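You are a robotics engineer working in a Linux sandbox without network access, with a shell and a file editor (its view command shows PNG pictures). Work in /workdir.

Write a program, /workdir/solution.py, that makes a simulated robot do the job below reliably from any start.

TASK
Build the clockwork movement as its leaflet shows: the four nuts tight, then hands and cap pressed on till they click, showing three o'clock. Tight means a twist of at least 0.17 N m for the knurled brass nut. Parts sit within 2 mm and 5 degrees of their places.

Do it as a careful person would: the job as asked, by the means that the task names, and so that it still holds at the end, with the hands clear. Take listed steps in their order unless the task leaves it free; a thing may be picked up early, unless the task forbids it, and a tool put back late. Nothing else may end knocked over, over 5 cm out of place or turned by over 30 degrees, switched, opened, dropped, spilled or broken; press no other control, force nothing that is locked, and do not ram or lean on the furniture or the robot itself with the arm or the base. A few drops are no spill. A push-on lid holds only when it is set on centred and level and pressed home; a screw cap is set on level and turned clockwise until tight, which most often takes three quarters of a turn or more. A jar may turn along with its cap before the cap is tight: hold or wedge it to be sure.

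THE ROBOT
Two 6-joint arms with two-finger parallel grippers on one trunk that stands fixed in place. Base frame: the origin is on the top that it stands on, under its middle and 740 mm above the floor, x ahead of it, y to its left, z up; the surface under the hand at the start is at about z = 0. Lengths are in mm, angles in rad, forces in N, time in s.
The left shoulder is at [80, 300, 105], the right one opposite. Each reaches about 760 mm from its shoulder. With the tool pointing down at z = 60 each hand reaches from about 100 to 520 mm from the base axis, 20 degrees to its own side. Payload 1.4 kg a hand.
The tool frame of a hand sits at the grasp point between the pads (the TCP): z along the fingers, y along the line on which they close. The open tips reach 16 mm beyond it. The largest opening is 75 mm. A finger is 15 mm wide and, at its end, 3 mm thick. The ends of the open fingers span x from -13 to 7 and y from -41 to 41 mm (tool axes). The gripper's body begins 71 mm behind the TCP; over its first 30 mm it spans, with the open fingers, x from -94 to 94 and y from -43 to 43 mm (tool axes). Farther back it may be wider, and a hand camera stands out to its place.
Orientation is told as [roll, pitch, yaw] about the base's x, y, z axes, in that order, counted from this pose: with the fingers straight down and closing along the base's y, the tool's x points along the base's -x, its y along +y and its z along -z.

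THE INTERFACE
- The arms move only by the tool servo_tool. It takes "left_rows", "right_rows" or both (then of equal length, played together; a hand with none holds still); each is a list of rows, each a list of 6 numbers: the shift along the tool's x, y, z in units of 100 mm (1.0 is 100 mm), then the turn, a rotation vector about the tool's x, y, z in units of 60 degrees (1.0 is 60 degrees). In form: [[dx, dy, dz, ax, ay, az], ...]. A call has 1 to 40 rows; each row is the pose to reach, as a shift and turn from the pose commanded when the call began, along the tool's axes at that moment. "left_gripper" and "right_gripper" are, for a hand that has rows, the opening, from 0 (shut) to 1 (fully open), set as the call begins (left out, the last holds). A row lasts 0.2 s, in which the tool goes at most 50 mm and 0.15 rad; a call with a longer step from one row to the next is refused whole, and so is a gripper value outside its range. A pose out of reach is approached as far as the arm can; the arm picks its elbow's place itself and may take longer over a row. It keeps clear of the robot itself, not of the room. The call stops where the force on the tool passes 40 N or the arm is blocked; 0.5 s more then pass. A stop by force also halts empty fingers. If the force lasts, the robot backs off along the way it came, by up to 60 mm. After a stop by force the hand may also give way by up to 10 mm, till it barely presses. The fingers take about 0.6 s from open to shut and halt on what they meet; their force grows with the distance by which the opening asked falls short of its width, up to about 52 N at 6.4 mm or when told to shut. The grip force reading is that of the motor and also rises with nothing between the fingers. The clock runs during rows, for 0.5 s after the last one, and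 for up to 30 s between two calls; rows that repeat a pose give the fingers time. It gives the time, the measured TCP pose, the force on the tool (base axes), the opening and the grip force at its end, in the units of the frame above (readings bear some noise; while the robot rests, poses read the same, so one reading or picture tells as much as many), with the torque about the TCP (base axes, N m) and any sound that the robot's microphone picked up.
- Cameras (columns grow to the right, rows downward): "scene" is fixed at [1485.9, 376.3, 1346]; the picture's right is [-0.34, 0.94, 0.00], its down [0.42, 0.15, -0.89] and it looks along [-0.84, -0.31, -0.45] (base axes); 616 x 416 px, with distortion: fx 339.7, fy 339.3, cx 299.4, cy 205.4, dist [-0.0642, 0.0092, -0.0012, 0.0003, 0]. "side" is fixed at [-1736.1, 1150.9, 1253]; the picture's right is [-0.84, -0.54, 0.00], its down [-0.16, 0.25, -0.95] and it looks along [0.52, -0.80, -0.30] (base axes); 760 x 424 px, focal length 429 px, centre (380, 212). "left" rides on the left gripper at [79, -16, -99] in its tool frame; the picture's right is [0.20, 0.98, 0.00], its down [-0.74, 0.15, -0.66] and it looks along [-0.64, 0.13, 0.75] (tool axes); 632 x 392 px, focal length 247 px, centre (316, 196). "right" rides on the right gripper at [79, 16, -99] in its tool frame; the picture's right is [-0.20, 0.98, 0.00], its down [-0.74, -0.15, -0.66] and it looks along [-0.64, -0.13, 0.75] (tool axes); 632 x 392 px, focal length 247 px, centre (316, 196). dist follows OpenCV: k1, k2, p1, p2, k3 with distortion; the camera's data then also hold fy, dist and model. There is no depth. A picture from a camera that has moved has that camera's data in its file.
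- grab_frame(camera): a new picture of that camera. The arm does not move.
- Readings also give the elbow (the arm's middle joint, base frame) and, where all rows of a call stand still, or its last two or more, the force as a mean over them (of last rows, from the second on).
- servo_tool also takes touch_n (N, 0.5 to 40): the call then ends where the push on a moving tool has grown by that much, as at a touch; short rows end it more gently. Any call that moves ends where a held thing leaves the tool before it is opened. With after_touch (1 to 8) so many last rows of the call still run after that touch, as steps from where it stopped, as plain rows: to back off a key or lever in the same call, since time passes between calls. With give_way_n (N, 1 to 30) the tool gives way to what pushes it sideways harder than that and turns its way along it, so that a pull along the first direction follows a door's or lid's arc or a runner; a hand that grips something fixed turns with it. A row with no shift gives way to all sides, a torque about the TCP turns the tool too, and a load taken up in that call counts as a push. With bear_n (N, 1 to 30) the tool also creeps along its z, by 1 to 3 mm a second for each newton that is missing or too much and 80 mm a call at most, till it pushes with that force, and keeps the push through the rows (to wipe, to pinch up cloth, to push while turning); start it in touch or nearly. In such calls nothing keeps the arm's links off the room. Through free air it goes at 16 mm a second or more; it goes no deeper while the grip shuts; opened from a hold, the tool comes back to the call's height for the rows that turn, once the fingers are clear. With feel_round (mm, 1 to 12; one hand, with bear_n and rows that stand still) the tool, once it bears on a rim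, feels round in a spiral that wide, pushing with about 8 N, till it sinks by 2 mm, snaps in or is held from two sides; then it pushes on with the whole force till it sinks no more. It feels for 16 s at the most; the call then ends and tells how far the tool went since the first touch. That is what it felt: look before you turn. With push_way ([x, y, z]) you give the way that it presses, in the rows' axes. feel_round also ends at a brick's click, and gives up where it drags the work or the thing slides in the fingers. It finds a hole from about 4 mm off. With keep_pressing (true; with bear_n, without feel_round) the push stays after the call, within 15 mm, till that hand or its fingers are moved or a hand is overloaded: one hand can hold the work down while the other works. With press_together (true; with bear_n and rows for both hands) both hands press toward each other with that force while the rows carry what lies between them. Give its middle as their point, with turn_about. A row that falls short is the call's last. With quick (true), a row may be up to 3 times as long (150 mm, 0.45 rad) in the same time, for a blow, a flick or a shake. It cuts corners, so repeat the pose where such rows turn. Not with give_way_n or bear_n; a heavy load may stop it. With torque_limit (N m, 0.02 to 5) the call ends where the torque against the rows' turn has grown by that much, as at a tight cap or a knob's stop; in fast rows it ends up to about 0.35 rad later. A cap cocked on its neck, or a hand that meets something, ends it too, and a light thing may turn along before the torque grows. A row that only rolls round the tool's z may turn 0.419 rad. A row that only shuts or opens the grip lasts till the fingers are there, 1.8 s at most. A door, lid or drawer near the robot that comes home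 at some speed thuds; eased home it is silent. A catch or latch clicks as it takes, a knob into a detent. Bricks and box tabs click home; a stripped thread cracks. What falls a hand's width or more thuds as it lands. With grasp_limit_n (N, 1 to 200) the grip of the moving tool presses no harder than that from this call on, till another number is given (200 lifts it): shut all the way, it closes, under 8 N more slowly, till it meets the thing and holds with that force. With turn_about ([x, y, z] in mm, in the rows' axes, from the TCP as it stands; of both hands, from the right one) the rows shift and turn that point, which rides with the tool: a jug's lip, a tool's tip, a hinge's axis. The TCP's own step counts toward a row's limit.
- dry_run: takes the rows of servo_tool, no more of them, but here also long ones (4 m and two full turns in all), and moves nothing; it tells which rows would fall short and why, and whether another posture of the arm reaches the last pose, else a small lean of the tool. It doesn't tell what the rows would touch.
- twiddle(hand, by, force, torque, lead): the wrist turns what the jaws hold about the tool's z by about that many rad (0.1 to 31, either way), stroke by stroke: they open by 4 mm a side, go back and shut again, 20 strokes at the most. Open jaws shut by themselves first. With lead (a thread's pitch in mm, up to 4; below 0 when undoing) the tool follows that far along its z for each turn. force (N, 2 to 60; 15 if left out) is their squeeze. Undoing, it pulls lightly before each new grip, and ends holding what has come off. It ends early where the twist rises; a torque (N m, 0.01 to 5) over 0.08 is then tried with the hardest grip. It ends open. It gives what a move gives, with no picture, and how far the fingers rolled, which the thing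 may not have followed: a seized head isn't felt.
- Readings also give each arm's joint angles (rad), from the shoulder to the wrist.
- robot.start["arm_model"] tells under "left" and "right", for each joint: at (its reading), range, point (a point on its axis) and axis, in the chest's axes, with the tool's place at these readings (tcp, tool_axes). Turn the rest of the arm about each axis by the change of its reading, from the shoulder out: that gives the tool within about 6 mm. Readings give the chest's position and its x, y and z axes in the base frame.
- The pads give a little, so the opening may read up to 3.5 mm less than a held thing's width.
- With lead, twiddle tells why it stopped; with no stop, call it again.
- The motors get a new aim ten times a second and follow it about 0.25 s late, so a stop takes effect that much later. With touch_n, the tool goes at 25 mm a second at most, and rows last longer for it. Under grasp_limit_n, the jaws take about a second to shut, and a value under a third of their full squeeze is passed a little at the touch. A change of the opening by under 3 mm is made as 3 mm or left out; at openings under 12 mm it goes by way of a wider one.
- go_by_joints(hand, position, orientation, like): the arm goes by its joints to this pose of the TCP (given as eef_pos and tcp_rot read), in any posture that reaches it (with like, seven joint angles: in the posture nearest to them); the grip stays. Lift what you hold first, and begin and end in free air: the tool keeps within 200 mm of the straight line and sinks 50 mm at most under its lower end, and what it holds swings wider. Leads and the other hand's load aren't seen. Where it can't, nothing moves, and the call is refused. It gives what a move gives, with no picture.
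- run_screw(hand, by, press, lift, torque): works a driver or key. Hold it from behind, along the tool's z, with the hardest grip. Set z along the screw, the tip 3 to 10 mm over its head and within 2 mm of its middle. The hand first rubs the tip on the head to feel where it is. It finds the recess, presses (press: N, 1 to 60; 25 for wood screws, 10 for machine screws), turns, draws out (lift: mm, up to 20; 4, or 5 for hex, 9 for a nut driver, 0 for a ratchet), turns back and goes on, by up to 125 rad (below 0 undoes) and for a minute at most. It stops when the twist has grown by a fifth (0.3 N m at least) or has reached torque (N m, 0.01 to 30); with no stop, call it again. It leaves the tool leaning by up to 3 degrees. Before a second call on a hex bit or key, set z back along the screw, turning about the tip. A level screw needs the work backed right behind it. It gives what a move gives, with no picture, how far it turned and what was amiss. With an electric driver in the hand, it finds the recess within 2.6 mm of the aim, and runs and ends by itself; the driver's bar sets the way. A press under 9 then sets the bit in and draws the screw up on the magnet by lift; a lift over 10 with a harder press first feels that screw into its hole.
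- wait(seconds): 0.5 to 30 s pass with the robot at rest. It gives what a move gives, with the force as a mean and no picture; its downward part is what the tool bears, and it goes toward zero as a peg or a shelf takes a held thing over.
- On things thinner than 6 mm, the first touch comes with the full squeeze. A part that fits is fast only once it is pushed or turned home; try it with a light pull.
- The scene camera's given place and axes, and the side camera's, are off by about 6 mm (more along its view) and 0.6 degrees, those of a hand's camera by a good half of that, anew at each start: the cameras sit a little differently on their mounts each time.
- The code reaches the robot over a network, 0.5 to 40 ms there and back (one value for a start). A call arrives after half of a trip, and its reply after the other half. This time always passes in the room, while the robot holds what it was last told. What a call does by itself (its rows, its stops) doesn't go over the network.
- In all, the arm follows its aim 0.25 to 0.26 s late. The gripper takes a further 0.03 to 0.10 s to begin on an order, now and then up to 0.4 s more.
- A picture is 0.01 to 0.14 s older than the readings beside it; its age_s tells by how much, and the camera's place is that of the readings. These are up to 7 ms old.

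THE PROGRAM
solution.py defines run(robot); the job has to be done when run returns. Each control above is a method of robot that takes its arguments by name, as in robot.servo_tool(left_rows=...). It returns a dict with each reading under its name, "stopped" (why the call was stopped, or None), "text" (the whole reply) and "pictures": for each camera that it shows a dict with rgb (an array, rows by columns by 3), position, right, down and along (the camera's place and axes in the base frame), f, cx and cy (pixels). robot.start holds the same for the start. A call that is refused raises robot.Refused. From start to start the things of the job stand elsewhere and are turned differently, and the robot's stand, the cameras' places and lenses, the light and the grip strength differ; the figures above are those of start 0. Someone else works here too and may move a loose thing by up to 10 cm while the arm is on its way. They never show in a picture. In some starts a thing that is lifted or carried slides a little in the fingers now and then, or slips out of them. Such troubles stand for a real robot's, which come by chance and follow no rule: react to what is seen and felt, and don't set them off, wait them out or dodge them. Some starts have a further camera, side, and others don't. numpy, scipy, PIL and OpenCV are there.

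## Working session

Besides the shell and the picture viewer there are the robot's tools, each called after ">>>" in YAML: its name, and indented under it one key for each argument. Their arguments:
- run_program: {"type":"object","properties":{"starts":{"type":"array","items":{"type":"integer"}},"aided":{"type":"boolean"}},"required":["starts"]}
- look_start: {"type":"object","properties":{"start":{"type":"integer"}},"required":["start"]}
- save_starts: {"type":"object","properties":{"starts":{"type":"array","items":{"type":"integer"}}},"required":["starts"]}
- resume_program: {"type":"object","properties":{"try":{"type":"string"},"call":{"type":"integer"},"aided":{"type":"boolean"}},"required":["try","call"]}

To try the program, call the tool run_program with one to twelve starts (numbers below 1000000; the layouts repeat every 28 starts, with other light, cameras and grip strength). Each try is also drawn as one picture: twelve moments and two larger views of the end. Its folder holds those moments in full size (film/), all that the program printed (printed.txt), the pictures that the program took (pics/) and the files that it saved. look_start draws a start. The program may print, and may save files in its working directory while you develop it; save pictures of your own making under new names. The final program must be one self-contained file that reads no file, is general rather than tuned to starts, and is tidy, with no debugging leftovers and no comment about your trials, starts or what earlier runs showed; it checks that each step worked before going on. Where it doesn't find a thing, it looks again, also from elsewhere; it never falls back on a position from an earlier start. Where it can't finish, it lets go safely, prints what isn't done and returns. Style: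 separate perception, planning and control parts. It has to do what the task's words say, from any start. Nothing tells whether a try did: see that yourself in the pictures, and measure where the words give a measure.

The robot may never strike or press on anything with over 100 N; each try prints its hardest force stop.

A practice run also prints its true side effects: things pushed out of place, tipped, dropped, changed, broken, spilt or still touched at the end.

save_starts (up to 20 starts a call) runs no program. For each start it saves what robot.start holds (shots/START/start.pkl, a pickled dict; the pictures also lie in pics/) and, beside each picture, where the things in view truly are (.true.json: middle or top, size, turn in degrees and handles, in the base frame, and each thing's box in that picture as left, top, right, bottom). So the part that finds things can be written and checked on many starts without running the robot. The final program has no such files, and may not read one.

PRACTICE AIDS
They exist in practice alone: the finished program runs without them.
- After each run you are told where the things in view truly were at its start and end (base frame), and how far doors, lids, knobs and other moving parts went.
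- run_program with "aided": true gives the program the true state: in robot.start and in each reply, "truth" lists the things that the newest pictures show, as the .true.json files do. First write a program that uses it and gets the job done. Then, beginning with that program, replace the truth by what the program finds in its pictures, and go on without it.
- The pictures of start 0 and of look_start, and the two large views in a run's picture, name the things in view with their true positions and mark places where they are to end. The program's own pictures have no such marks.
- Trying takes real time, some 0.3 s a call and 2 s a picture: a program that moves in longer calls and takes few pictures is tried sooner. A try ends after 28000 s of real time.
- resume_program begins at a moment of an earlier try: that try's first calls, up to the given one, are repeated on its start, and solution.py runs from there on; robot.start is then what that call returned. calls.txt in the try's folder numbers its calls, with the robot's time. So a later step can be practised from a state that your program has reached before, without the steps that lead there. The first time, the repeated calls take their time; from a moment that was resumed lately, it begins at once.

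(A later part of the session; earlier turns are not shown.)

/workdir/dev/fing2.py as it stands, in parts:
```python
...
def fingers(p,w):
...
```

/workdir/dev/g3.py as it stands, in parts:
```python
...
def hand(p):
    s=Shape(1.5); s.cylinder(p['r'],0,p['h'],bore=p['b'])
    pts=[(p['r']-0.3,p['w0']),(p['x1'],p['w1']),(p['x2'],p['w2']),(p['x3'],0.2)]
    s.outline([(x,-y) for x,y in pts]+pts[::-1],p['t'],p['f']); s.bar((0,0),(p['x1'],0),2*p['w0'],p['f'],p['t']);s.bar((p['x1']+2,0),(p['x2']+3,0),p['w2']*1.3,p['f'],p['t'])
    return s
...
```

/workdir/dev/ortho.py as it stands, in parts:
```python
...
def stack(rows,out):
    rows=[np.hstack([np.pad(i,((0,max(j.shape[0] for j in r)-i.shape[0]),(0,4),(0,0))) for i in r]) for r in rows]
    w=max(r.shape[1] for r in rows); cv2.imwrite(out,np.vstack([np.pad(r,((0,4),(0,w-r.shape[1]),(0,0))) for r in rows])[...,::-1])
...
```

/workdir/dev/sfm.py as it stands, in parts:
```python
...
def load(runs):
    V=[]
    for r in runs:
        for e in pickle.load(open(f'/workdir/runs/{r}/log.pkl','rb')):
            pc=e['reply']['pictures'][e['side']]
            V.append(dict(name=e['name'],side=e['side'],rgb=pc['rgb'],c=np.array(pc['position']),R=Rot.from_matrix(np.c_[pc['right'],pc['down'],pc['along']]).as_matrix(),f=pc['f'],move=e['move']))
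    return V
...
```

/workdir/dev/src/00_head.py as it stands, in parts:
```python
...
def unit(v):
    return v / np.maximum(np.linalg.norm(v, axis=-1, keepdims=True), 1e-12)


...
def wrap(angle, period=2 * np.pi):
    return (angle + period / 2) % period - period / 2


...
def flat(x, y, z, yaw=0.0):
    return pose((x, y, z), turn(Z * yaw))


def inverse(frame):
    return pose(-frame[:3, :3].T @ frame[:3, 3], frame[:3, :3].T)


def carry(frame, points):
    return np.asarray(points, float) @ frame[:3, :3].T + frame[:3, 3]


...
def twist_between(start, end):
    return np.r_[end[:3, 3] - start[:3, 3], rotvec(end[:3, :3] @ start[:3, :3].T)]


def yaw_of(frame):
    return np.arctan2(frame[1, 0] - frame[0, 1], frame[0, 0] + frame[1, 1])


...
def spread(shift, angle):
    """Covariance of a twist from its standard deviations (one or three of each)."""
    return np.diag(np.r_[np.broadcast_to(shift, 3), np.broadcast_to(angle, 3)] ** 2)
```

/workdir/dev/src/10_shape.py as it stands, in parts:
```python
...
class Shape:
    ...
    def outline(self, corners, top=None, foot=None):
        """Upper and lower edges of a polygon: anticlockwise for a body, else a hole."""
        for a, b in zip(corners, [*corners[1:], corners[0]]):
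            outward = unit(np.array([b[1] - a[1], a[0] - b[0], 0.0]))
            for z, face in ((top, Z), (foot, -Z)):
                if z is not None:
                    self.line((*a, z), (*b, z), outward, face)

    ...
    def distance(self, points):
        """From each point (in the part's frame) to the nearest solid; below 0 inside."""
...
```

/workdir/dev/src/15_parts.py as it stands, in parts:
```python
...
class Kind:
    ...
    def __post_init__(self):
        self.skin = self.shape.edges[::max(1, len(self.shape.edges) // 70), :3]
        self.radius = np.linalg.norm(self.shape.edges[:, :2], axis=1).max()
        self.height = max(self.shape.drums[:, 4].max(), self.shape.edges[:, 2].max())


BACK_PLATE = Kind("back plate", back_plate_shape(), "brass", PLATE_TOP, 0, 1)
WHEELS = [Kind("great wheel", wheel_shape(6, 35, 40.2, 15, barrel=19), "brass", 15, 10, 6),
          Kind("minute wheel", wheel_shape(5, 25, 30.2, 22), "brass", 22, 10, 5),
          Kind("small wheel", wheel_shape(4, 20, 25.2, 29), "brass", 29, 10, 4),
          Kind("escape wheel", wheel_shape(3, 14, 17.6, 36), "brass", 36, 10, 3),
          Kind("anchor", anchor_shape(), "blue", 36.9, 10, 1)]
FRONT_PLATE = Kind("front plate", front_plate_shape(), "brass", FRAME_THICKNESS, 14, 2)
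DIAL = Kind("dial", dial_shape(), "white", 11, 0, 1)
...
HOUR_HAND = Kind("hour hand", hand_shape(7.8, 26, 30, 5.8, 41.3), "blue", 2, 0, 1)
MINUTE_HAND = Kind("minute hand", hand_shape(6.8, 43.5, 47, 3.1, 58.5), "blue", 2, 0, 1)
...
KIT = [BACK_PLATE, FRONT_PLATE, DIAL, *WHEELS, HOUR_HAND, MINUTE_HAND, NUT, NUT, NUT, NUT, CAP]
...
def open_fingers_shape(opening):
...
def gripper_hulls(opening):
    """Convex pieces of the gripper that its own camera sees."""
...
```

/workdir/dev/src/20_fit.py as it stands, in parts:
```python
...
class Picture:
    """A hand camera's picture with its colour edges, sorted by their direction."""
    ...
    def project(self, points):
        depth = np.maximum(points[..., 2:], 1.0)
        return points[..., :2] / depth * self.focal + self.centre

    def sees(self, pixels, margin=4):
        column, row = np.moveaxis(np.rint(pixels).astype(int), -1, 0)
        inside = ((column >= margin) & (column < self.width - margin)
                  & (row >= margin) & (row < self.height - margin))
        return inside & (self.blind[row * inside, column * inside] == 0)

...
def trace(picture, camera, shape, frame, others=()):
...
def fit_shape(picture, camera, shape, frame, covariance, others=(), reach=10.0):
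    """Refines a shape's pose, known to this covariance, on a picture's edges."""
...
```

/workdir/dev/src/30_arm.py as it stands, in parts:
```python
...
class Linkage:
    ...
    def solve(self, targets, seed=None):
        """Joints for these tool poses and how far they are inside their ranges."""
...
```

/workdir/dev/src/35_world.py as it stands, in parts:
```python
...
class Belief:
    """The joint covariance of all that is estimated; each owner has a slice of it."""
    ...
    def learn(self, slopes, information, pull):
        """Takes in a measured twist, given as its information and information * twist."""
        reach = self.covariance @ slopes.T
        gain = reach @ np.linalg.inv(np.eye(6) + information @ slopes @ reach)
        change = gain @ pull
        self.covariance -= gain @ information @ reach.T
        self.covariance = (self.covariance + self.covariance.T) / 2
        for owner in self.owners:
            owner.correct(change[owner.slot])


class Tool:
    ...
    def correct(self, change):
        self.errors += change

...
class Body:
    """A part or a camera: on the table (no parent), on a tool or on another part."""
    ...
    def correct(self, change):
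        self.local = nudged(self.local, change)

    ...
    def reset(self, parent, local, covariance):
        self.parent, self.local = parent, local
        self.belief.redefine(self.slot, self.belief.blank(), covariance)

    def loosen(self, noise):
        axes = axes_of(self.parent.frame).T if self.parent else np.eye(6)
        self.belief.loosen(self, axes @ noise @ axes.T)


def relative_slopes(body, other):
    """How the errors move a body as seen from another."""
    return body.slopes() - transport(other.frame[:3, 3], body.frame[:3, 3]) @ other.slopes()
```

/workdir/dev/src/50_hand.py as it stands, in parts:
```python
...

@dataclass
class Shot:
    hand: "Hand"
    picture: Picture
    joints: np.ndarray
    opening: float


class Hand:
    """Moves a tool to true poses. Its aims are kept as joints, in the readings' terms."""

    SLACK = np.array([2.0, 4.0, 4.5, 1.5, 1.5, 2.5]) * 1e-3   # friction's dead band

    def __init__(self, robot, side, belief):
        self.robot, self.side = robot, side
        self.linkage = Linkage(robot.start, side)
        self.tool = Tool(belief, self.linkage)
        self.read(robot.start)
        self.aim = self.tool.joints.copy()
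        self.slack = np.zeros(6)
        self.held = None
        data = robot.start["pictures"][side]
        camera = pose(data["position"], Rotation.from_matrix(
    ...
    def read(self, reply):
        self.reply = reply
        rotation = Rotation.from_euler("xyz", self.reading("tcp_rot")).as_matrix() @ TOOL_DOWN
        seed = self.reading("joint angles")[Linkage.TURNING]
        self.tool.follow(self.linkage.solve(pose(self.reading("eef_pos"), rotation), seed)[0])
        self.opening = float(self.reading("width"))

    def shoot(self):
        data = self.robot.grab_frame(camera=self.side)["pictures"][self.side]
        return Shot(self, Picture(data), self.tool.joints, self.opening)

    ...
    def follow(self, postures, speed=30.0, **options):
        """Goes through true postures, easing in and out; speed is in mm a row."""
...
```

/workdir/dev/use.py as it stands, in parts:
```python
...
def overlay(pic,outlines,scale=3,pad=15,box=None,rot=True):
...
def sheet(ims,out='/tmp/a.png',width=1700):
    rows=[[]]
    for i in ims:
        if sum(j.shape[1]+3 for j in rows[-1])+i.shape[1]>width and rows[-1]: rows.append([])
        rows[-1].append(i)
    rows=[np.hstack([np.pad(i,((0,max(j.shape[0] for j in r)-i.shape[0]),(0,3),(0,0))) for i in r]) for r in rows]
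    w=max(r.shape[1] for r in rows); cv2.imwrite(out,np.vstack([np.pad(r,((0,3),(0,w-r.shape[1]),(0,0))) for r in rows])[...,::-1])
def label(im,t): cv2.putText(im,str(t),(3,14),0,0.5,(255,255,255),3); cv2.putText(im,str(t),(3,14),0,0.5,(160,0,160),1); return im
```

View /tmp/a.png

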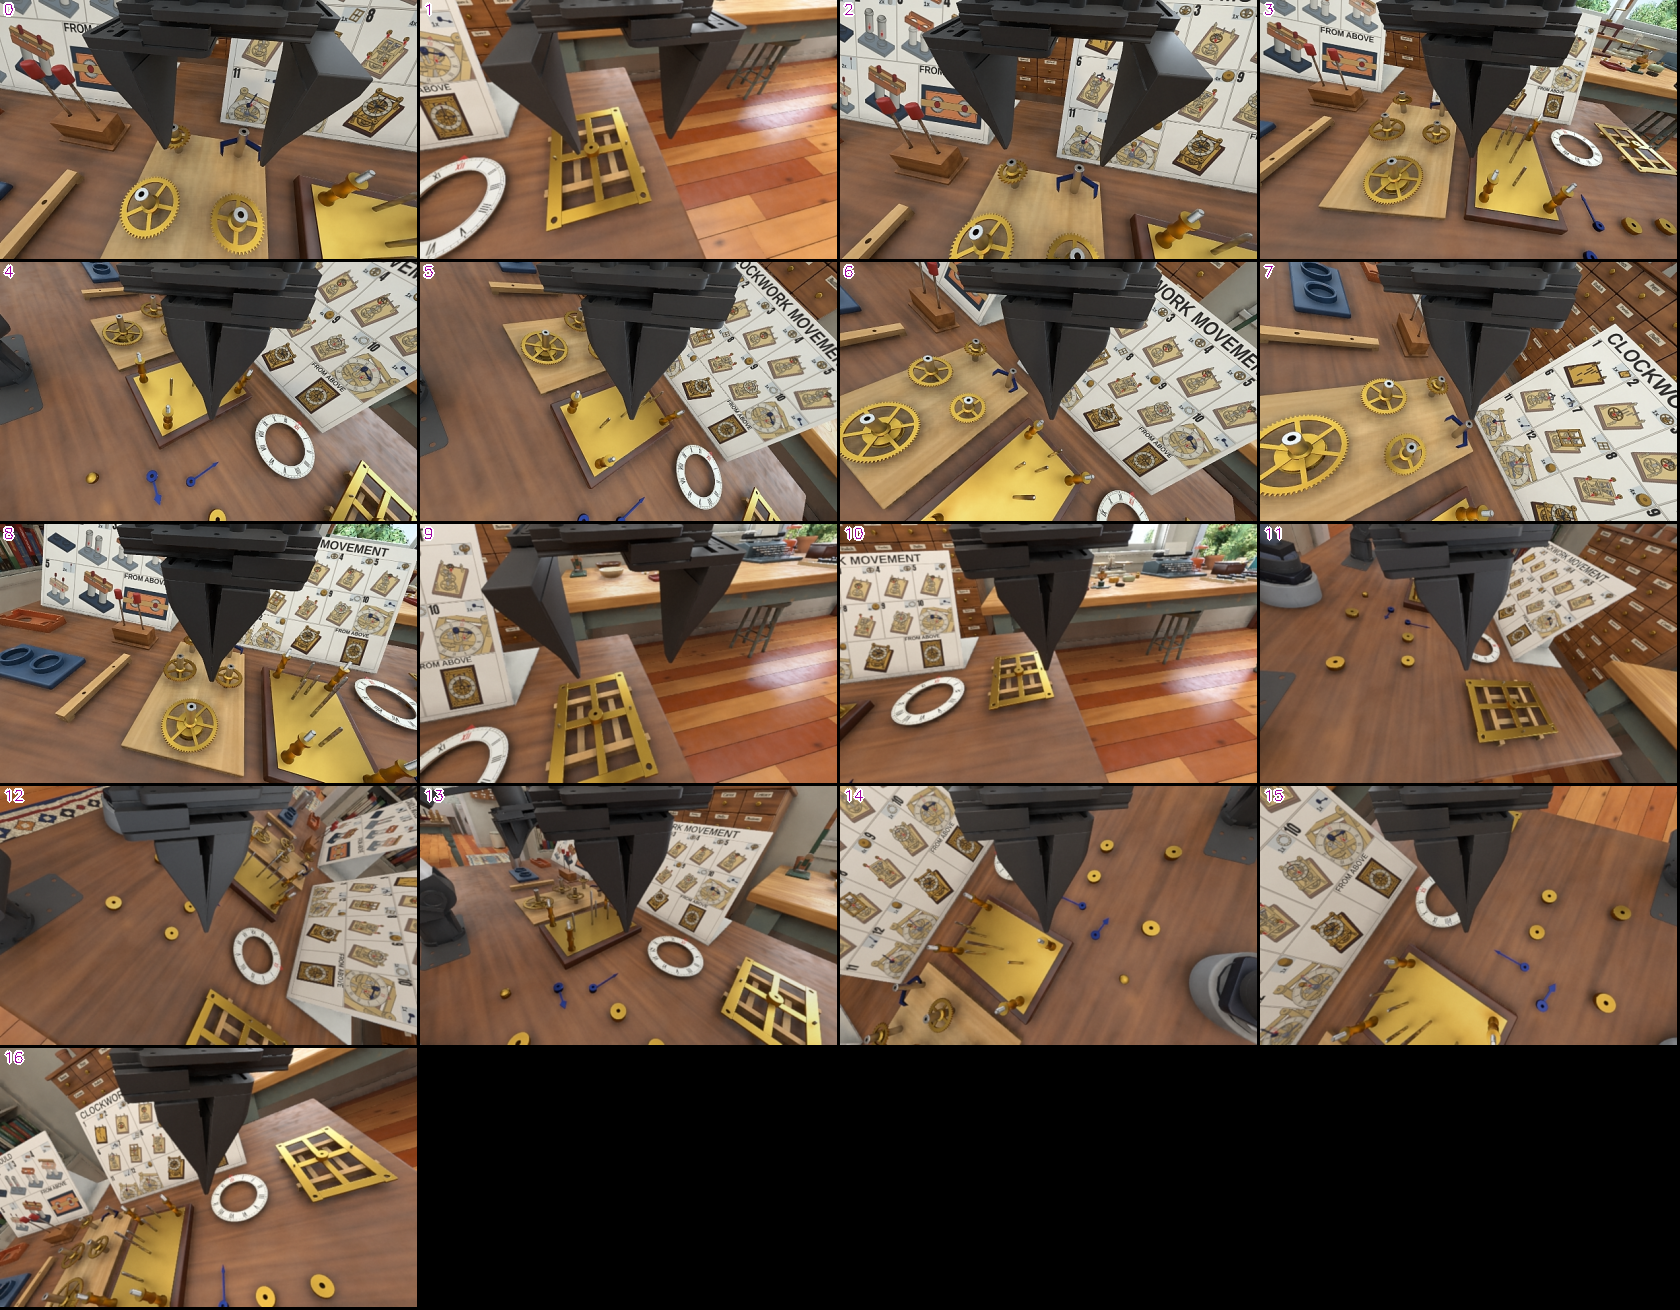

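```bash
cd /workdir/dev; cat > src/40_scene.py <<'P'
# =============================================================================
# Perception: finding and following the parts
# =============================================================================

WORK_AREA = np.array([[60.0, -420.0], [560.0, 470.0]])
GRID = 1.5


def colour_map(picture, colour):
    """How much each pixel looks like brass, blued steel or white enamel, from 0 to 1."""
    rgb = picture.rgb.astype(np.float32) + 4
    red, green, blue = np.moveaxis(rgb / rgb.sum(-1, keepdims=True), -1, 0)
    if colour == "brass":
        return np.clip((green - blue - 0.11) / 0.14, 0, 1)
    if colour == "blue":
        return np.clip((blue - red + 0.08) / 0.3, 0, 1)
    return np.clip(rgb.min(-1) / 90 - 0.9, 0, 1)


def stencils(kind):
    """For each yaw, the part's face and a band round it, as masks on the grid."""
    half = int((kind.radius + 8) / GRID)
    x, y = np.meshgrid(*[np.arange(-half, half + 1) * GRID] * 2)
    gap = kind.shape.distance(np.stack([x, y, np.full_like(x, kind.face - 0.45)], -1))
    masks = np.float32(gap < 0), np.float32((gap > 2.5) & (gap < 8))
    period = 2 * np.pi / max(kind.symmetry, 1)
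    count = int(np.ceil(period * min(kind.radius, 55) / 7)) if kind.symmetry else 1
    for yaw in np.arange(count) * period / count:
        spin = cv2.getRotationMatrix2D((half, half), -np.degrees(yaw), 1)
        yield yaw, [cv2.warpAffine(mask, spin, mask.shape) / mask.sum() for mask in masks]


def candidates(picture, camera, kind, rest, taken, area):
    """Likely poses of a part that lies flat at this height, by its colour and outline."""
    low = np.maximum(area[0], camera[:2, 3] - 330) - kind.radius
    high = np.minimum(area[1], camera[:2, 3] + 330) + kind.radius
    if np.any(high - low < 2 * kind.radius + 10):
        return []
    x, y = np.meshgrid(np.arange(low[0], high[0], GRID), np.arange(low[1], high[1], GRID))
    points = np.stack([x, y, np.full_like(x, rest + kind.face)], -1)
    seen = carry(inverse(camera), points)
    pixels = picture.project(seen).clip(-9, 9999)
    valid = np.float32(picture.sees(pixels) & (picture.read(taken, pixels) == 0) & (seen[..., 2] > 40))
    colour = picture.read(colour_map(picture, kind.colour), pixels) * valid
    best, yaws = np.zeros(x.shape), np.zeros(x.shape)
    for yaw, masks in stencils(kind):
        (face, face_seen), (band, band_seen) = [
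            [cv2.filter2D(image, -1, mask, borderType=cv2.BORDER_CONSTANT) for image in (colour, valid)]
            for mask in masks]
        score = face / (face_seen + 0.02) - band / (band_seen + 0.02)
        score *= (face_seen > 0.7) & (band_seen > 0.55)
        yaws[score > best] = yaw
        best = np.maximum(best, score)
    best[np.any((points[..., :2] < area[0]) | (points[..., :2] > area[1]), axis=-1)] = 0
    found = []
    while len(found) < 5 and best.max() > 0.25:
        peak = np.unravel_index(best.argmax(), best.shape)
        found.append((best[peak], flat(x[peak], y[peak], rest, yaws[peak])))
        best[np.hypot(x - x[peak], y - y[peak]) < kind.radius + 6] = 0
    return found


@dataclass
class Sighting:
    """A part's measured twist from where it was expected, as the filter takes it."""
    information: np.ndarray
    pull: np.ndarray
    support: float
    count: int

    def surprise(self, doubt):
        """The squared distance from the expectation, in standard deviations."""
        information = self.information + 1e-9 * np.eye(6)
        twist = np.linalg.solve(information, self.pull)
        return twist @ np.linalg.solve(np.eye(6) + information @ doubt, self.pull)


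class Scene:
    """The parts of the kit and what the hand cameras tell about them."""

    ON_TABLE = spread((40, 40, 0.3), (0.003, 0.003, 0.3))

    def __init__(self, belief):
        self.belief = belief
        self.parts = [Body(belief, kind, np.eye(4), np.zeros((6, 6))) for kind in KIT]

    def of_kind(self, kind):
        return [part for part in self.parts if part.kind is kind]

    @property
    def known(self):
        return [part for part in self.parts if part.sightings]

    def calibrate_mount(self, shot):
        """Learns how the camera sits on the gripper from its view of the open fingers."""
        tool, camera = shot.hand.tool, shot.hand.camera
        slopes, shot.picture.blind[:] = relative_slopes(tool, camera), 0
        sighting = self.sight(shot, open_fingers_shape(shot.opening), 50, tool.frame,
                              self.belief.doubt(slopes) + spread(1, 0.002), [], 25)
        if sighting.support > 0.5:
            self.belief.learn(slopes, sighting.information, sighting.pull)
        shot.mask_gripper()
        return sighting.support > 0.5

    def sight(self, shot, shape, size, frame, search, others, reach):
        camera = shot.hand.camera.frame
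        fit = fit_shape(shot.picture, camera, shape, frame, search, others, reach)
        pull = (np.linalg.inv(search) + fit.information) @ twist_between(frame, fit.frame)
        ray = frame[:3, 3] - camera[:3, 3]
        blur = 0.08 + 0.15 * np.linalg.norm(ray) / shot.picture.focal
        noise = spread(blur, blur / size)
        noise[:3, :3] += np.outer(ray, ray) * (blur / size) ** 2
        damping = np.linalg.inv(np.eye(6) + fit.information @ noise)
        return Sighting(damping @ fit.information, damping @ pull, fit.support, fit.count)

    def sight_part(self, shot, part, search, reach):
        eye, frame = shot.hand.camera.frame[:3, 3], part.frame
        ray, others = frame[:3, 3] - eye, []
        for other in self.known:
            other_frame = other.frame
            offset = other_frame[:3, 3] - eye
            aside = np.linalg.norm(offset - np.clip(offset @ ray / (ray @ ray), 0, 1) * ray)
            if other is not part and aside < other.kind.bulk + part.kind.bulk:
                others.append((other.kind.shape, other_frame))
        return self.sight(shot, part.kind.shape, part.kind.radius, frame, search, others, reach)

    def in_view(self, shot, part):
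        """The share of a part that lies in the picture, near enough to be measured."""
        seen = carry(inverse(shot.hand.camera.frame) @ part.frame, part.kind.skin)
        near = (seen[:, 2] > 25) & (np.linalg.norm(seen, axis=1) < 300 + part.kind.radius)
        return np.mean(near & shot.picture.sees(shot.picture.project(seen)))

    def observe(self, shot, part):
        """Measures a part where it is expected. Tells whether it was there."""
        for _ in range(3):
            slopes = relative_slopes(part, shot.hand.camera)
            doubt = self.belief.doubt(slopes)
            sighting = self.sight_part(shot, part, 1.5 * doubt + spread(0.7, 0.004), 14)
            part.last = sighting, sighting.surprise(doubt)
            if sighting.support < 0.5 or sighting.count < 20 or sighting.surprise(doubt) > 45:
                return False
            if self.absorb(part, slopes, sighting):
                break
        return True

    def absorb(self, part, slopes, sighting):
        """Takes a sighting in. After a long step the doubt stays, for a second look."""
        covariance = self.belief.covariance.copy()
        twist = slopes @ self.belief.learn(slopes, sighting.information, sighting.pull)
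        part.sightings += 1
        if np.linalg.norm(twist[:3]) < 8 and np.linalg.norm(twist[3:5]) < 0.02:
            return True
        self.belief.covariance = covariance
        return False

    def search(self, shot, part, rest=None, area=WORK_AREA):
        """Looks all over a picture for a part that lies flat. Tells whether it is there."""
        kind, camera, picture = part.kind, shot.hand.camera, shot.picture
        before = part.state()
        taken = np.zeros(picture.blind.shape, np.uint8)
        for other in self.known:
            if other is not part and other.kind.colour == kind.colour:
                shot.paint(taken, carry(other.frame, other.kind.skin))
        trials = []
        for score, frame in candidates(picture, camera.frame, kind, kind.rest if rest is None else rest,
                                       taken, area):
            for half_turn in range(2 if kind in (BACK_PLATE, DIAL) else 1):
                part.reset(None, frame @ flat(0, 0, 0, np.pi * half_turn), self.ON_TABLE)
                ray = unit(frame[:3, 3] - camera.frame[:3, 3])
                hint = np.zeros((6, 6))
                hint[:3, :3], hint[5, 5] = (np.eye(3) - np.outer(ray, ray)) / 3 ** 2, 1 / 0.07 ** 2
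                doubt = self.belief.doubt(relative_slopes(part, camera)) + spread(0.7, 0.004)
                sighting = self.sight_part(shot, part, np.linalg.inv(np.linalg.inv(doubt) + hint), 20)
                trials.append((sighting.support + 0.3 * score, score, part.local, sighting))
        self.trials = trials
        trials = [t for t in trials if t[3].support > 0.55 and t[3].count >= 20]
        if not trials:
            part.restore(before)
            return False
        _, _, frame, sighting = max(trials, key=lambda trial: trial[0])
        part.reset(None, frame, self.ON_TABLE)
        if not self.absorb(part, relative_slopes(part, camera), sighting):
            self.observe(shot, part)
        return True
P
python - <<'P'
import re
s=open('/workdir/dev/src/35_world.py').read()
s=s.replace("""            owner.correct(change[owner.slot])
""","""            owner.correct(change[owner.slot])
        return change
""")
s=s.replace("""    def loosen(self, noise):
        axes""","""    def state(self):
        return self.parent, self.local, self.belief.covariance.copy()

    def restore(self, state):
        self.parent, self.local, self.belief.covariance = state

    def loosen(self, noise):
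        axes""")
open('/workdir/dev/src/35_world.py','w').write(s)
s=open('/workdir/dev/src/15_parts.py').read()
s=s.replace("""self.shape.edges[:, 2].max())
""","""self.shape.edges[:, 2].max())
        self.bulk = np.hypot(self.radius, self.height)
""")
open('/workdir/dev/src/15_parts.py','w').write(s)
s=open('/workdir/dev/src/50_hand.py').read()
a=s.index('@dataclass\nclass Shot'); b=s.index('class Hand')
s=s[:a]+s[b:]
s=s.replace("""        data = self.robot.grab_frame(camera=self.side)["pictures"][self.side]
        return Shot(self, Picture(data), self.tool.joints, self.opening)""","""        return Shot(self, self.robot.grab_frame(camera=self.side)["pictures"][self.side])""")
open('/workdir/dev/src/50_hand.py','w').write(s)
s=open('/workdir/dev/src/40_scene.py').read()
s=s.replace('''def colour_map(''','''class Shot:
    """A picture from a hand that has not moved since."""

    def __init__(self, hand, data):
        self.hand, self.picture, self.opening = hand, Picture(data), hand.opening
        self.mask_gripper()

    def paint(self, mask, points):
        seen = carry(inverse(self.hand.camera.frame), points)
        pixels = self.picture.project(seen[seen[:, 2] > 8]).clip(-3000, 3000)
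        if len(pixels) > 2:
            cv2.fillConvexPoly(mask, cv2.convexHull(np.rint(pixels).astype(np.int32)), 1)

    def mask_gripper(self):
        mask = np.zeros_like(self.picture.blind)
        for hull in gripper_hulls(self.opening):
            self.paint(mask, carry(self.hand.tool.frame, hull))
        self.picture.blind = cv2.dilate(mask, np.ones((5, 5)))


def colour_map(''',1)
open('/workdir/dev/src/40_scene.py','w').write(s)
P
python - <<'P'
import json,pickle
print(open('/workdir/shots/15/pics/'+[f for f in __import__('os').listdir('/workdir/shots/15/pics') if 'scene.true' in f][0]).read()[:900])
P
```

```text
{"time_s": 0.0, "things": [{"name": "clock back plate", "centre": [332.0, 114.0, 59.0], "size": [156.0, 216.0, 118.0], "yaw": -92.0, "tilt": 0, "foot_top_z": [0.0, 119.0], "box": [356, 300, 399, 348]}, {"name": "great wheel", "centre": [269.0, 309.0, 37.0], "size": [82.0, 82.0, 54.0], "yaw": -89.0, "tilt": 0, "foot_top_z": [10.0, 64.0], "box": [405, 309, 422, 322]}, {"name": "minute wheel", "centre": [365.0, 358.0, 37.0], "size": [62.0, 62.0, 54.0], "yaw": -89.0, "tilt": 0, "foot_top_z": [10.0, 64.0], "box": [424, 324, 439, 335]}, {"name": "small wheel", "centre": [367.0, 264.0, 37.0], "size": [52.0, 52.0, 54.0], "yaw": -89.0, "tilt": 0, "foot_top_z": [10.0, 64.0], "box": [405, 323, 418, 335]}, {"name": "escape wheel", "centre": [451.0, 357.0, 37.0], "size": [40.0, 40.0, 54.0], "yaw": -89.0, "tilt": 0, "foot_top_z": [10.0, 64.0], "box": [434, 338, 444, 348]}, {"name": "blue steel anchor"
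```

```bash
cd /workdir/dev; cat >> use.py <<'P'
NAMES={'back plate':'clock back plate','anchor':'blue steel anchor','front plate':'clock front plate','dial':'clock dial','nut':'knurled brass nut','hour hand':'short hour hand','minute hand':'long minute hand','cap':'domed brass cap'}
def truth(n):
    T={}
    for f in glob.glob('/workdir/shots/%d/pics/*.true.json'%(n%28)):
        for t in json.load(open(f))['things']: T[(t['name'],tuple(t['centre']))]=t
    return list(T.values())
P
cat > t2.py <<'P'
from use import *
import time
class Fake:
    def __init__(s,st): s.start=st
def go(n,show=False):
    st,out=pickle.load(open('../runs/009_start%s/survey.pkl'%n,'rb'))
    B=Belief(); H={s:Hand(Fake(st),s,B) for s in ('left','right')}; S=Scene(B); T=truth(n); ims=[]
    def look(sh,k,searching):
        t0=time.time(); msg=[]; ols=[]
        for p in sorted(S.known,key=lambda p:-p.kind.radius):
            if S.in_view(sh,p)>0.4:
                ok=S.observe(sh,p); msg.append('%s%s %.2f/%d/%.0f'%('' if ok else '!!',p.kind.name[:6],p.last[0].support,p.last[0].count,p.last[1]))
        for p in S.parts:
            if not p.sightings and p.kind in searching:
                ok=S.search(sh,p)
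                if S.trials: msg.append('%s%s '%('+' if ok else '-',p.kind.name[:6])+' '.join('%.2f,%.2f'%(t[1],t[3].support) for t in S.trials))
        if show:
            print(k,'%.1fs'%(time.time()-t0),' | '.join(msg))
            ols=[trace(sh.picture,sh.hand.camera.frame,p.kind.shape,p.frame) for p in S.known]
            sh.picture.rgb=sh.picture.rgb.copy(); sh.picture.rgb[sh.picture.blind>0,0]+=40
            ims.append(label(overlay(sh.picture,ols,0.88,box=(0,0,632,392)),k))
        else:
            bad=[m for m in msg if m.startswith('!!')]
            if bad: print('  ',k,bad)
    big=[BACK_PLATE,FRONT_PLATE,DIAL]
    for s,h in H.items():
        sh=Shot(h,st['pictures'][s]); S.calibrate_mount(sh) or print('mount failed')
    for k,(s,rgb,q,op) in enumerate(out):
        h=H[s]; h.tool.follow(q); h.opening=op
        d=dict(st['pictures'][s]); d['rgb']=rgb; sh=Shot(h,d)
        if op>70: S.calibrate_mount(sh) or print('mount failed')
        look(sh,k+2,([BACK_PLATE]+WHEELS*bool(S.parts[0].sightings>1)) if s=='left' else big+KIT*(k>8))
    # gauge: back plate
    errs=[]
    for p in S.parts:
        if not p.sightings: errs.append(p.kind.name+' MISSING'); continue
        c=[t for t in T if t['name']==NAMES.get(p.kind.name,p.kind.name)]
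        if not c: continue
        t=min(c,key=lambda t:np.linalg.norm(np.array(t['centre'][:2])-p.frame[:2,3]))
        errs.append('%s %s %.1f'%(p.kind.name[:6],(p.frame[:3,3]-[*t['centre'][:2],p.kind.rest]).round(1),np.degrees(wrap(yaw_of(p.frame)-np.radians(t['yaw']+90*(p.kind not in(HOUR_HAND,MINUTE_HAND))),2*np.pi/max(p.kind.symmetry,1))) if p.kind.symmetry else 0))
    print(n,'; '.join(errs))
    if show: sheet(ims[:9],'/tmp/a.png'); sheet(ims[9:],'/tmp/b.png')
    return B,H,S
if __name__=='__main__':
    for n in sys.argv[1:]: go(int(n),len(sys.argv)==2)
P
python t2.py 15
```

```text
2 1.7s 
3 1.9s +back p 0.47,0.77 0.47,0.68
4 0.2s back p 0.74/415/1
5 2.2s back p 0.71/515/5 | +great  0.35,0.86 | -escape 0.30,0.40 0.28,0.14 | -anchor 0.30,0.13
6 2.1s back p 0.77/429/1 | great  0.83/336/4 | +minute 0.55,0.80 0.30,0.38 | +small  0.60,0.81 0.28,0.28 | +escape 0.56,0.72 0.28,0.35 | +anchor 0.66,0.69 0.26,0.16 0.26,0.17
7 0.3s great  0.80/310/2 | anchor 0.73/210/2 | minute 0.80/230/1 | small  0.82/196/0 | escape 0.67/152/1
8 0.2s back p 0.77/663/1 | great  0.83/356/1 | minute 0.64/235/1 | small  0.68/165/2
9 1.9s +front  0.51,0.71
10 1.2s front  0.67/549/2 | +dial 0.94,0.68 0.94,0.68
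11 2.7s front  0.64/610/2 | -hour h 0.50,0.36 | -minute 0.50,0.25 | +nut 0.71,0.79 0.69,0.82 0.63,0.79 0.54,0.73 0.28,0.39 | +nut 0.71,0.79 0.64,0.79 0.56,0.73 0.27,0.09 0.26,0.30 | +nut 0.64,0.79 0.58,0.73 0.26,0.12 0.26,0.27 | +nut 0.59,0.73 0.26,0.30 | -cap 0.60,0.00 0.51,0.00
12 2.8s -cap 0.60,0.45
13 2.9s back p 0.65/567/3 | !!nut 0.84/100/103 | +hour h 0.83,0.84 0.58,0.53 | +minute 0.59,0.78 | +cap 0.75,0.64 0.55,0.00 0.27,0.53
14 0.2s back p 0.66/720/8 | minute 0.75/106/12 | hour h 0.87/115/5 | !!cap 0.48/60/48
15 0.3s back p 0.70/506/1 | dial 0.91/69/5 | minute 0.85/129/4 | hour h 0.77/117/5 | !!nut 0.73/97/61
16 0.3s back p 0.65/657/1 | front  0.67/612/2 | dial 0.78/178/1 | minute 0.81/87/7 | !!nut 0.78/96/849 | nut 0.86/61/12
15 back p [1.7 6.9 0.5] 1.1; front  [12.1  9.8 -0.1] 0.9; dial [ 1.7  8.  -0.1] 170.0; great  [-3.2  5.2 -0. ] 1.5; minute [-4.4  7.  -0. ] 1.3; small  [-2.2  7.3 -0.1] 1.5; escape [-4.8  9.4  0. ] 0.8; anchor [ 7.9 10.2 -0.1] 1.6; nut [ 15.4 -65.7  -0. ] 0.0; nut [-97.  -88.1  -0. ] 0.0; nut [ 7.7  5.1 -0.1] 0.0; nut [-115.8   55.4   -0. ] 0.0
```

View /tmp/b.png

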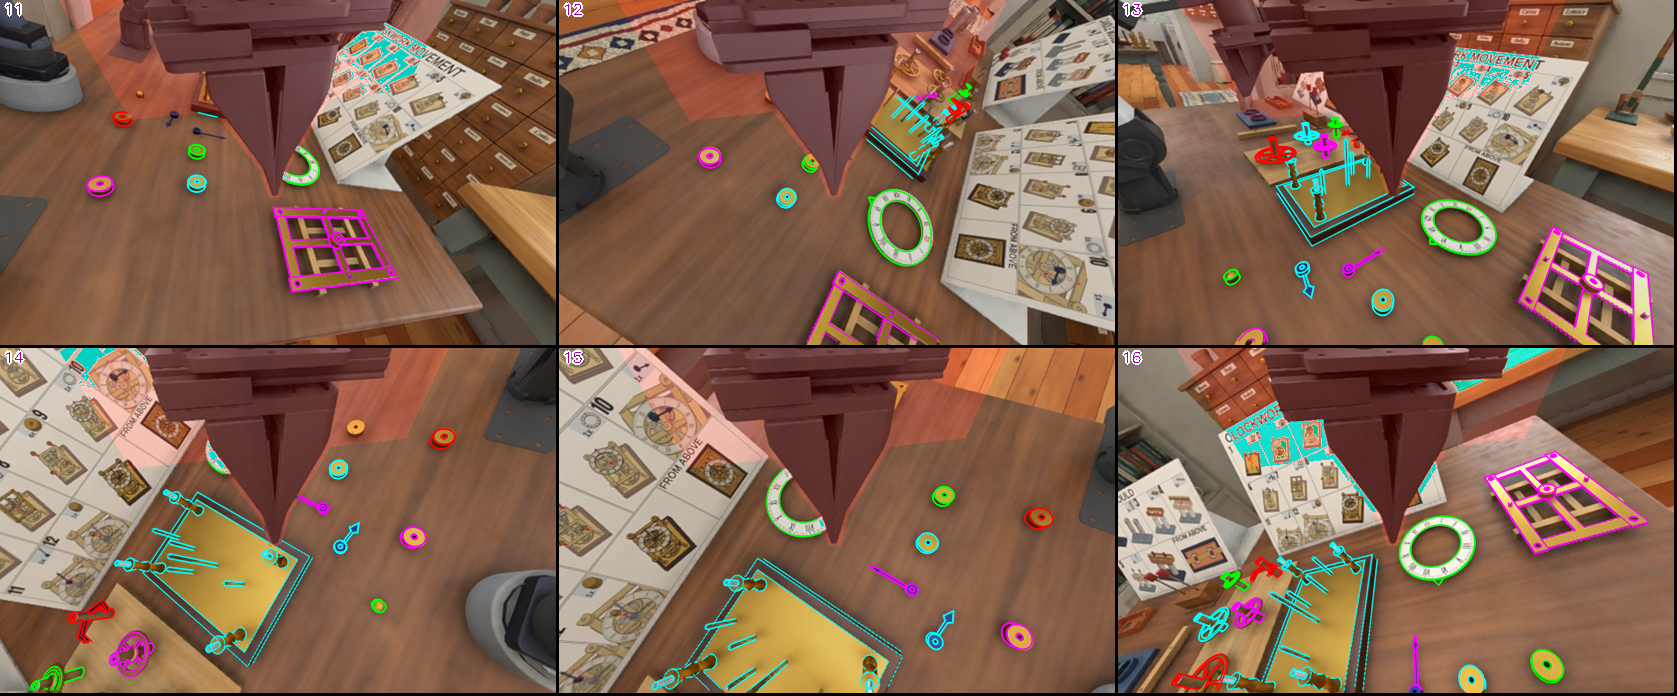

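```bash
cd /workdir/dev; cat > t3.py <<'P'
from t2 import *
ims=[]
for n,k in ((15,14),(0,14),(6,7),(8,13),(12,14),(19,7)):
    B,H,S=go(n)
    st,out=pickle.load(open('../runs/009_start%s/survey.pkl'%n,'rb'))
    s,rgb,q,op=out[k]; h=H[s]; h.tool.follow(q); h.opening=op
    d=dict(st['pictures'][s]); d['rgb']=rgb; sh=Shot(h,d); p=S.of_kind(DIAL)[0]; S.observe(sh,p)
    x,y=np.meshgrid(*[np.arange(-78,78,0.3)]*2)
    t=[t for t in truth(n) if t['name']=='clock dial'][0]
    F=flat(*p.frame[:3,3],np.radians(t['yaw']+90))
    px=sh.picture.project(carry(inverse(h.camera.frame)@F,np.stack([-y,-x,0*x+11],-1)))
    ims.append(sh.picture.read(sh.picture.rgb,px))
sheet(ims)
P
python t3.py
```

```text
   13 ['!!nut 0.84/100/103']
   14 ['!!cap 0.48/60/48']
   15 ['!!nut 0.73/97/61']
   16 ['!!nut 0.78/96/849']
15 back p [1.7 6.9 0.5] 1.1; front  [12.1  9.8 -0.1] 0.9; dial [ 1.7  8.  -0.1] 170.0; great  [-3.2  5.2 -0. ] 1.5; minute [-4.4  7.  -0. ] 1.3; small  [-2.2  7.3 -0.1] 1.5; escape [-4.8  9.4  0. ] 0.8; anchor [ 7.9 10.2 -0.1] 1.6; nut [ 15.4 -65.7  -0. ] 0.0; nut [-97.  -88.1  -0. ] 0.0; nut [ 7.7  5.1 -0.1] 0.0; nut [-115.8   55.4   -0. ] 0.0
   15 ['!!cap 0.64/67/205']
   16 ['!!cap 0.58/66/563']
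0 back p [-8.5  6.7  0.3] 1.5; front  [2.7 8.1 0.1] 2.2; dial [-7.1  7.1 -0.2] 172.4; great  [-13.8   2.9  -0.1] 1.6; minute [-16.5   5.1   0.1] 1.6; small  [-12.9   5.3  -0. ] 1.6; escape [-16.3   7.2   0. ] 0.9; anchor [-3.3  9.8 -0.2] 1.7
   8 ['!!minute 0.49/232/2']
   12 ['!!nut 0.85/93/53']
   13 ['!!hour h 0.49/116/1']
6 back p [-4.3 -1.6  0.5] -0.9; front  [-6.5 -2.8 -0.1] -0.5; dial [-11.   -3.5  -0.2] -22.8; great  [-3.2 -1.  -0.1] -0.8; minute [-2.5 -2.3  0. ] -0.9; small  [-3.4 -1.6 -0. ] -0.9; escape [-3.1 -3.7  0. ] -3.6; anchor [ 6.9 -2.6 -0.1] -0.8
   13 ['!!nut 0.81/70/936']
   14 ['!!nut 0.84/98/513']
8 back p [-11.5   1.6   0.3] 0.3; front  [-9.6  1.3  0. ] -0.2; dial [-15.4   0.9  -0.3] 167.6; great  [-12.2   1.2  -0. ] 0.3; minute [-12.4   0.5  -0. ] 0.2; small  [-11.7   1.   -0. ] 0.4; escape [-12.7   1.3   0. ] -0.9; anchor [-1.6  2.4 -0.1] 0.6; hour h [-12.8  17.4   0. ] -0.0; minute [-36.3  -0.4   0. ] 90.2; nut [-10.7   0.6  -0. ] 0.0; nut [-10.9   0.5  -0. ] 0.0; nut [-10.3   0.9  -0. ] 0.0; nut [-11.6   1.   -0. ] 0.0; cap [-11.3   1.3   0.1] 0.0
   16 ['!!nut 0.88/95/80']
12 back p [7.2 0.  0.3] 0.5; front  [ 9.6  0.4 -0. ] 0.1; dial [ 3.4  0.4 -0.1] -158.2; great  [ 6.  -0.5 -0. ] 0.7; minute [ 4.7 -0.6 -0. ] 0.7; small  [ 5.7 -0.4  0. ] 0.8; escape [ 4.1 -0.3  0. ] -0.9; anchor [15.8 -1.1 -0.2] 0.7
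   13 ['!!back p 0.46/604/20']
   15 ['!!cap 0.44/66/24']
19 back p [-4.8  1.5  0.6] 0.4; front  [-0.7  2.2 -0.1] 0.1; dial [-7.9  1.7 -0.2] 172.3; great  [-5.2  1.6 -0.1] 0.6; minute [-6.4  1.9 -0.1] 1.0; small  [-5.7  2.2 -0.1] 0.7; escape wheel MISSING; anchor [ 4.6  2.7 -0.1] 0.9
```

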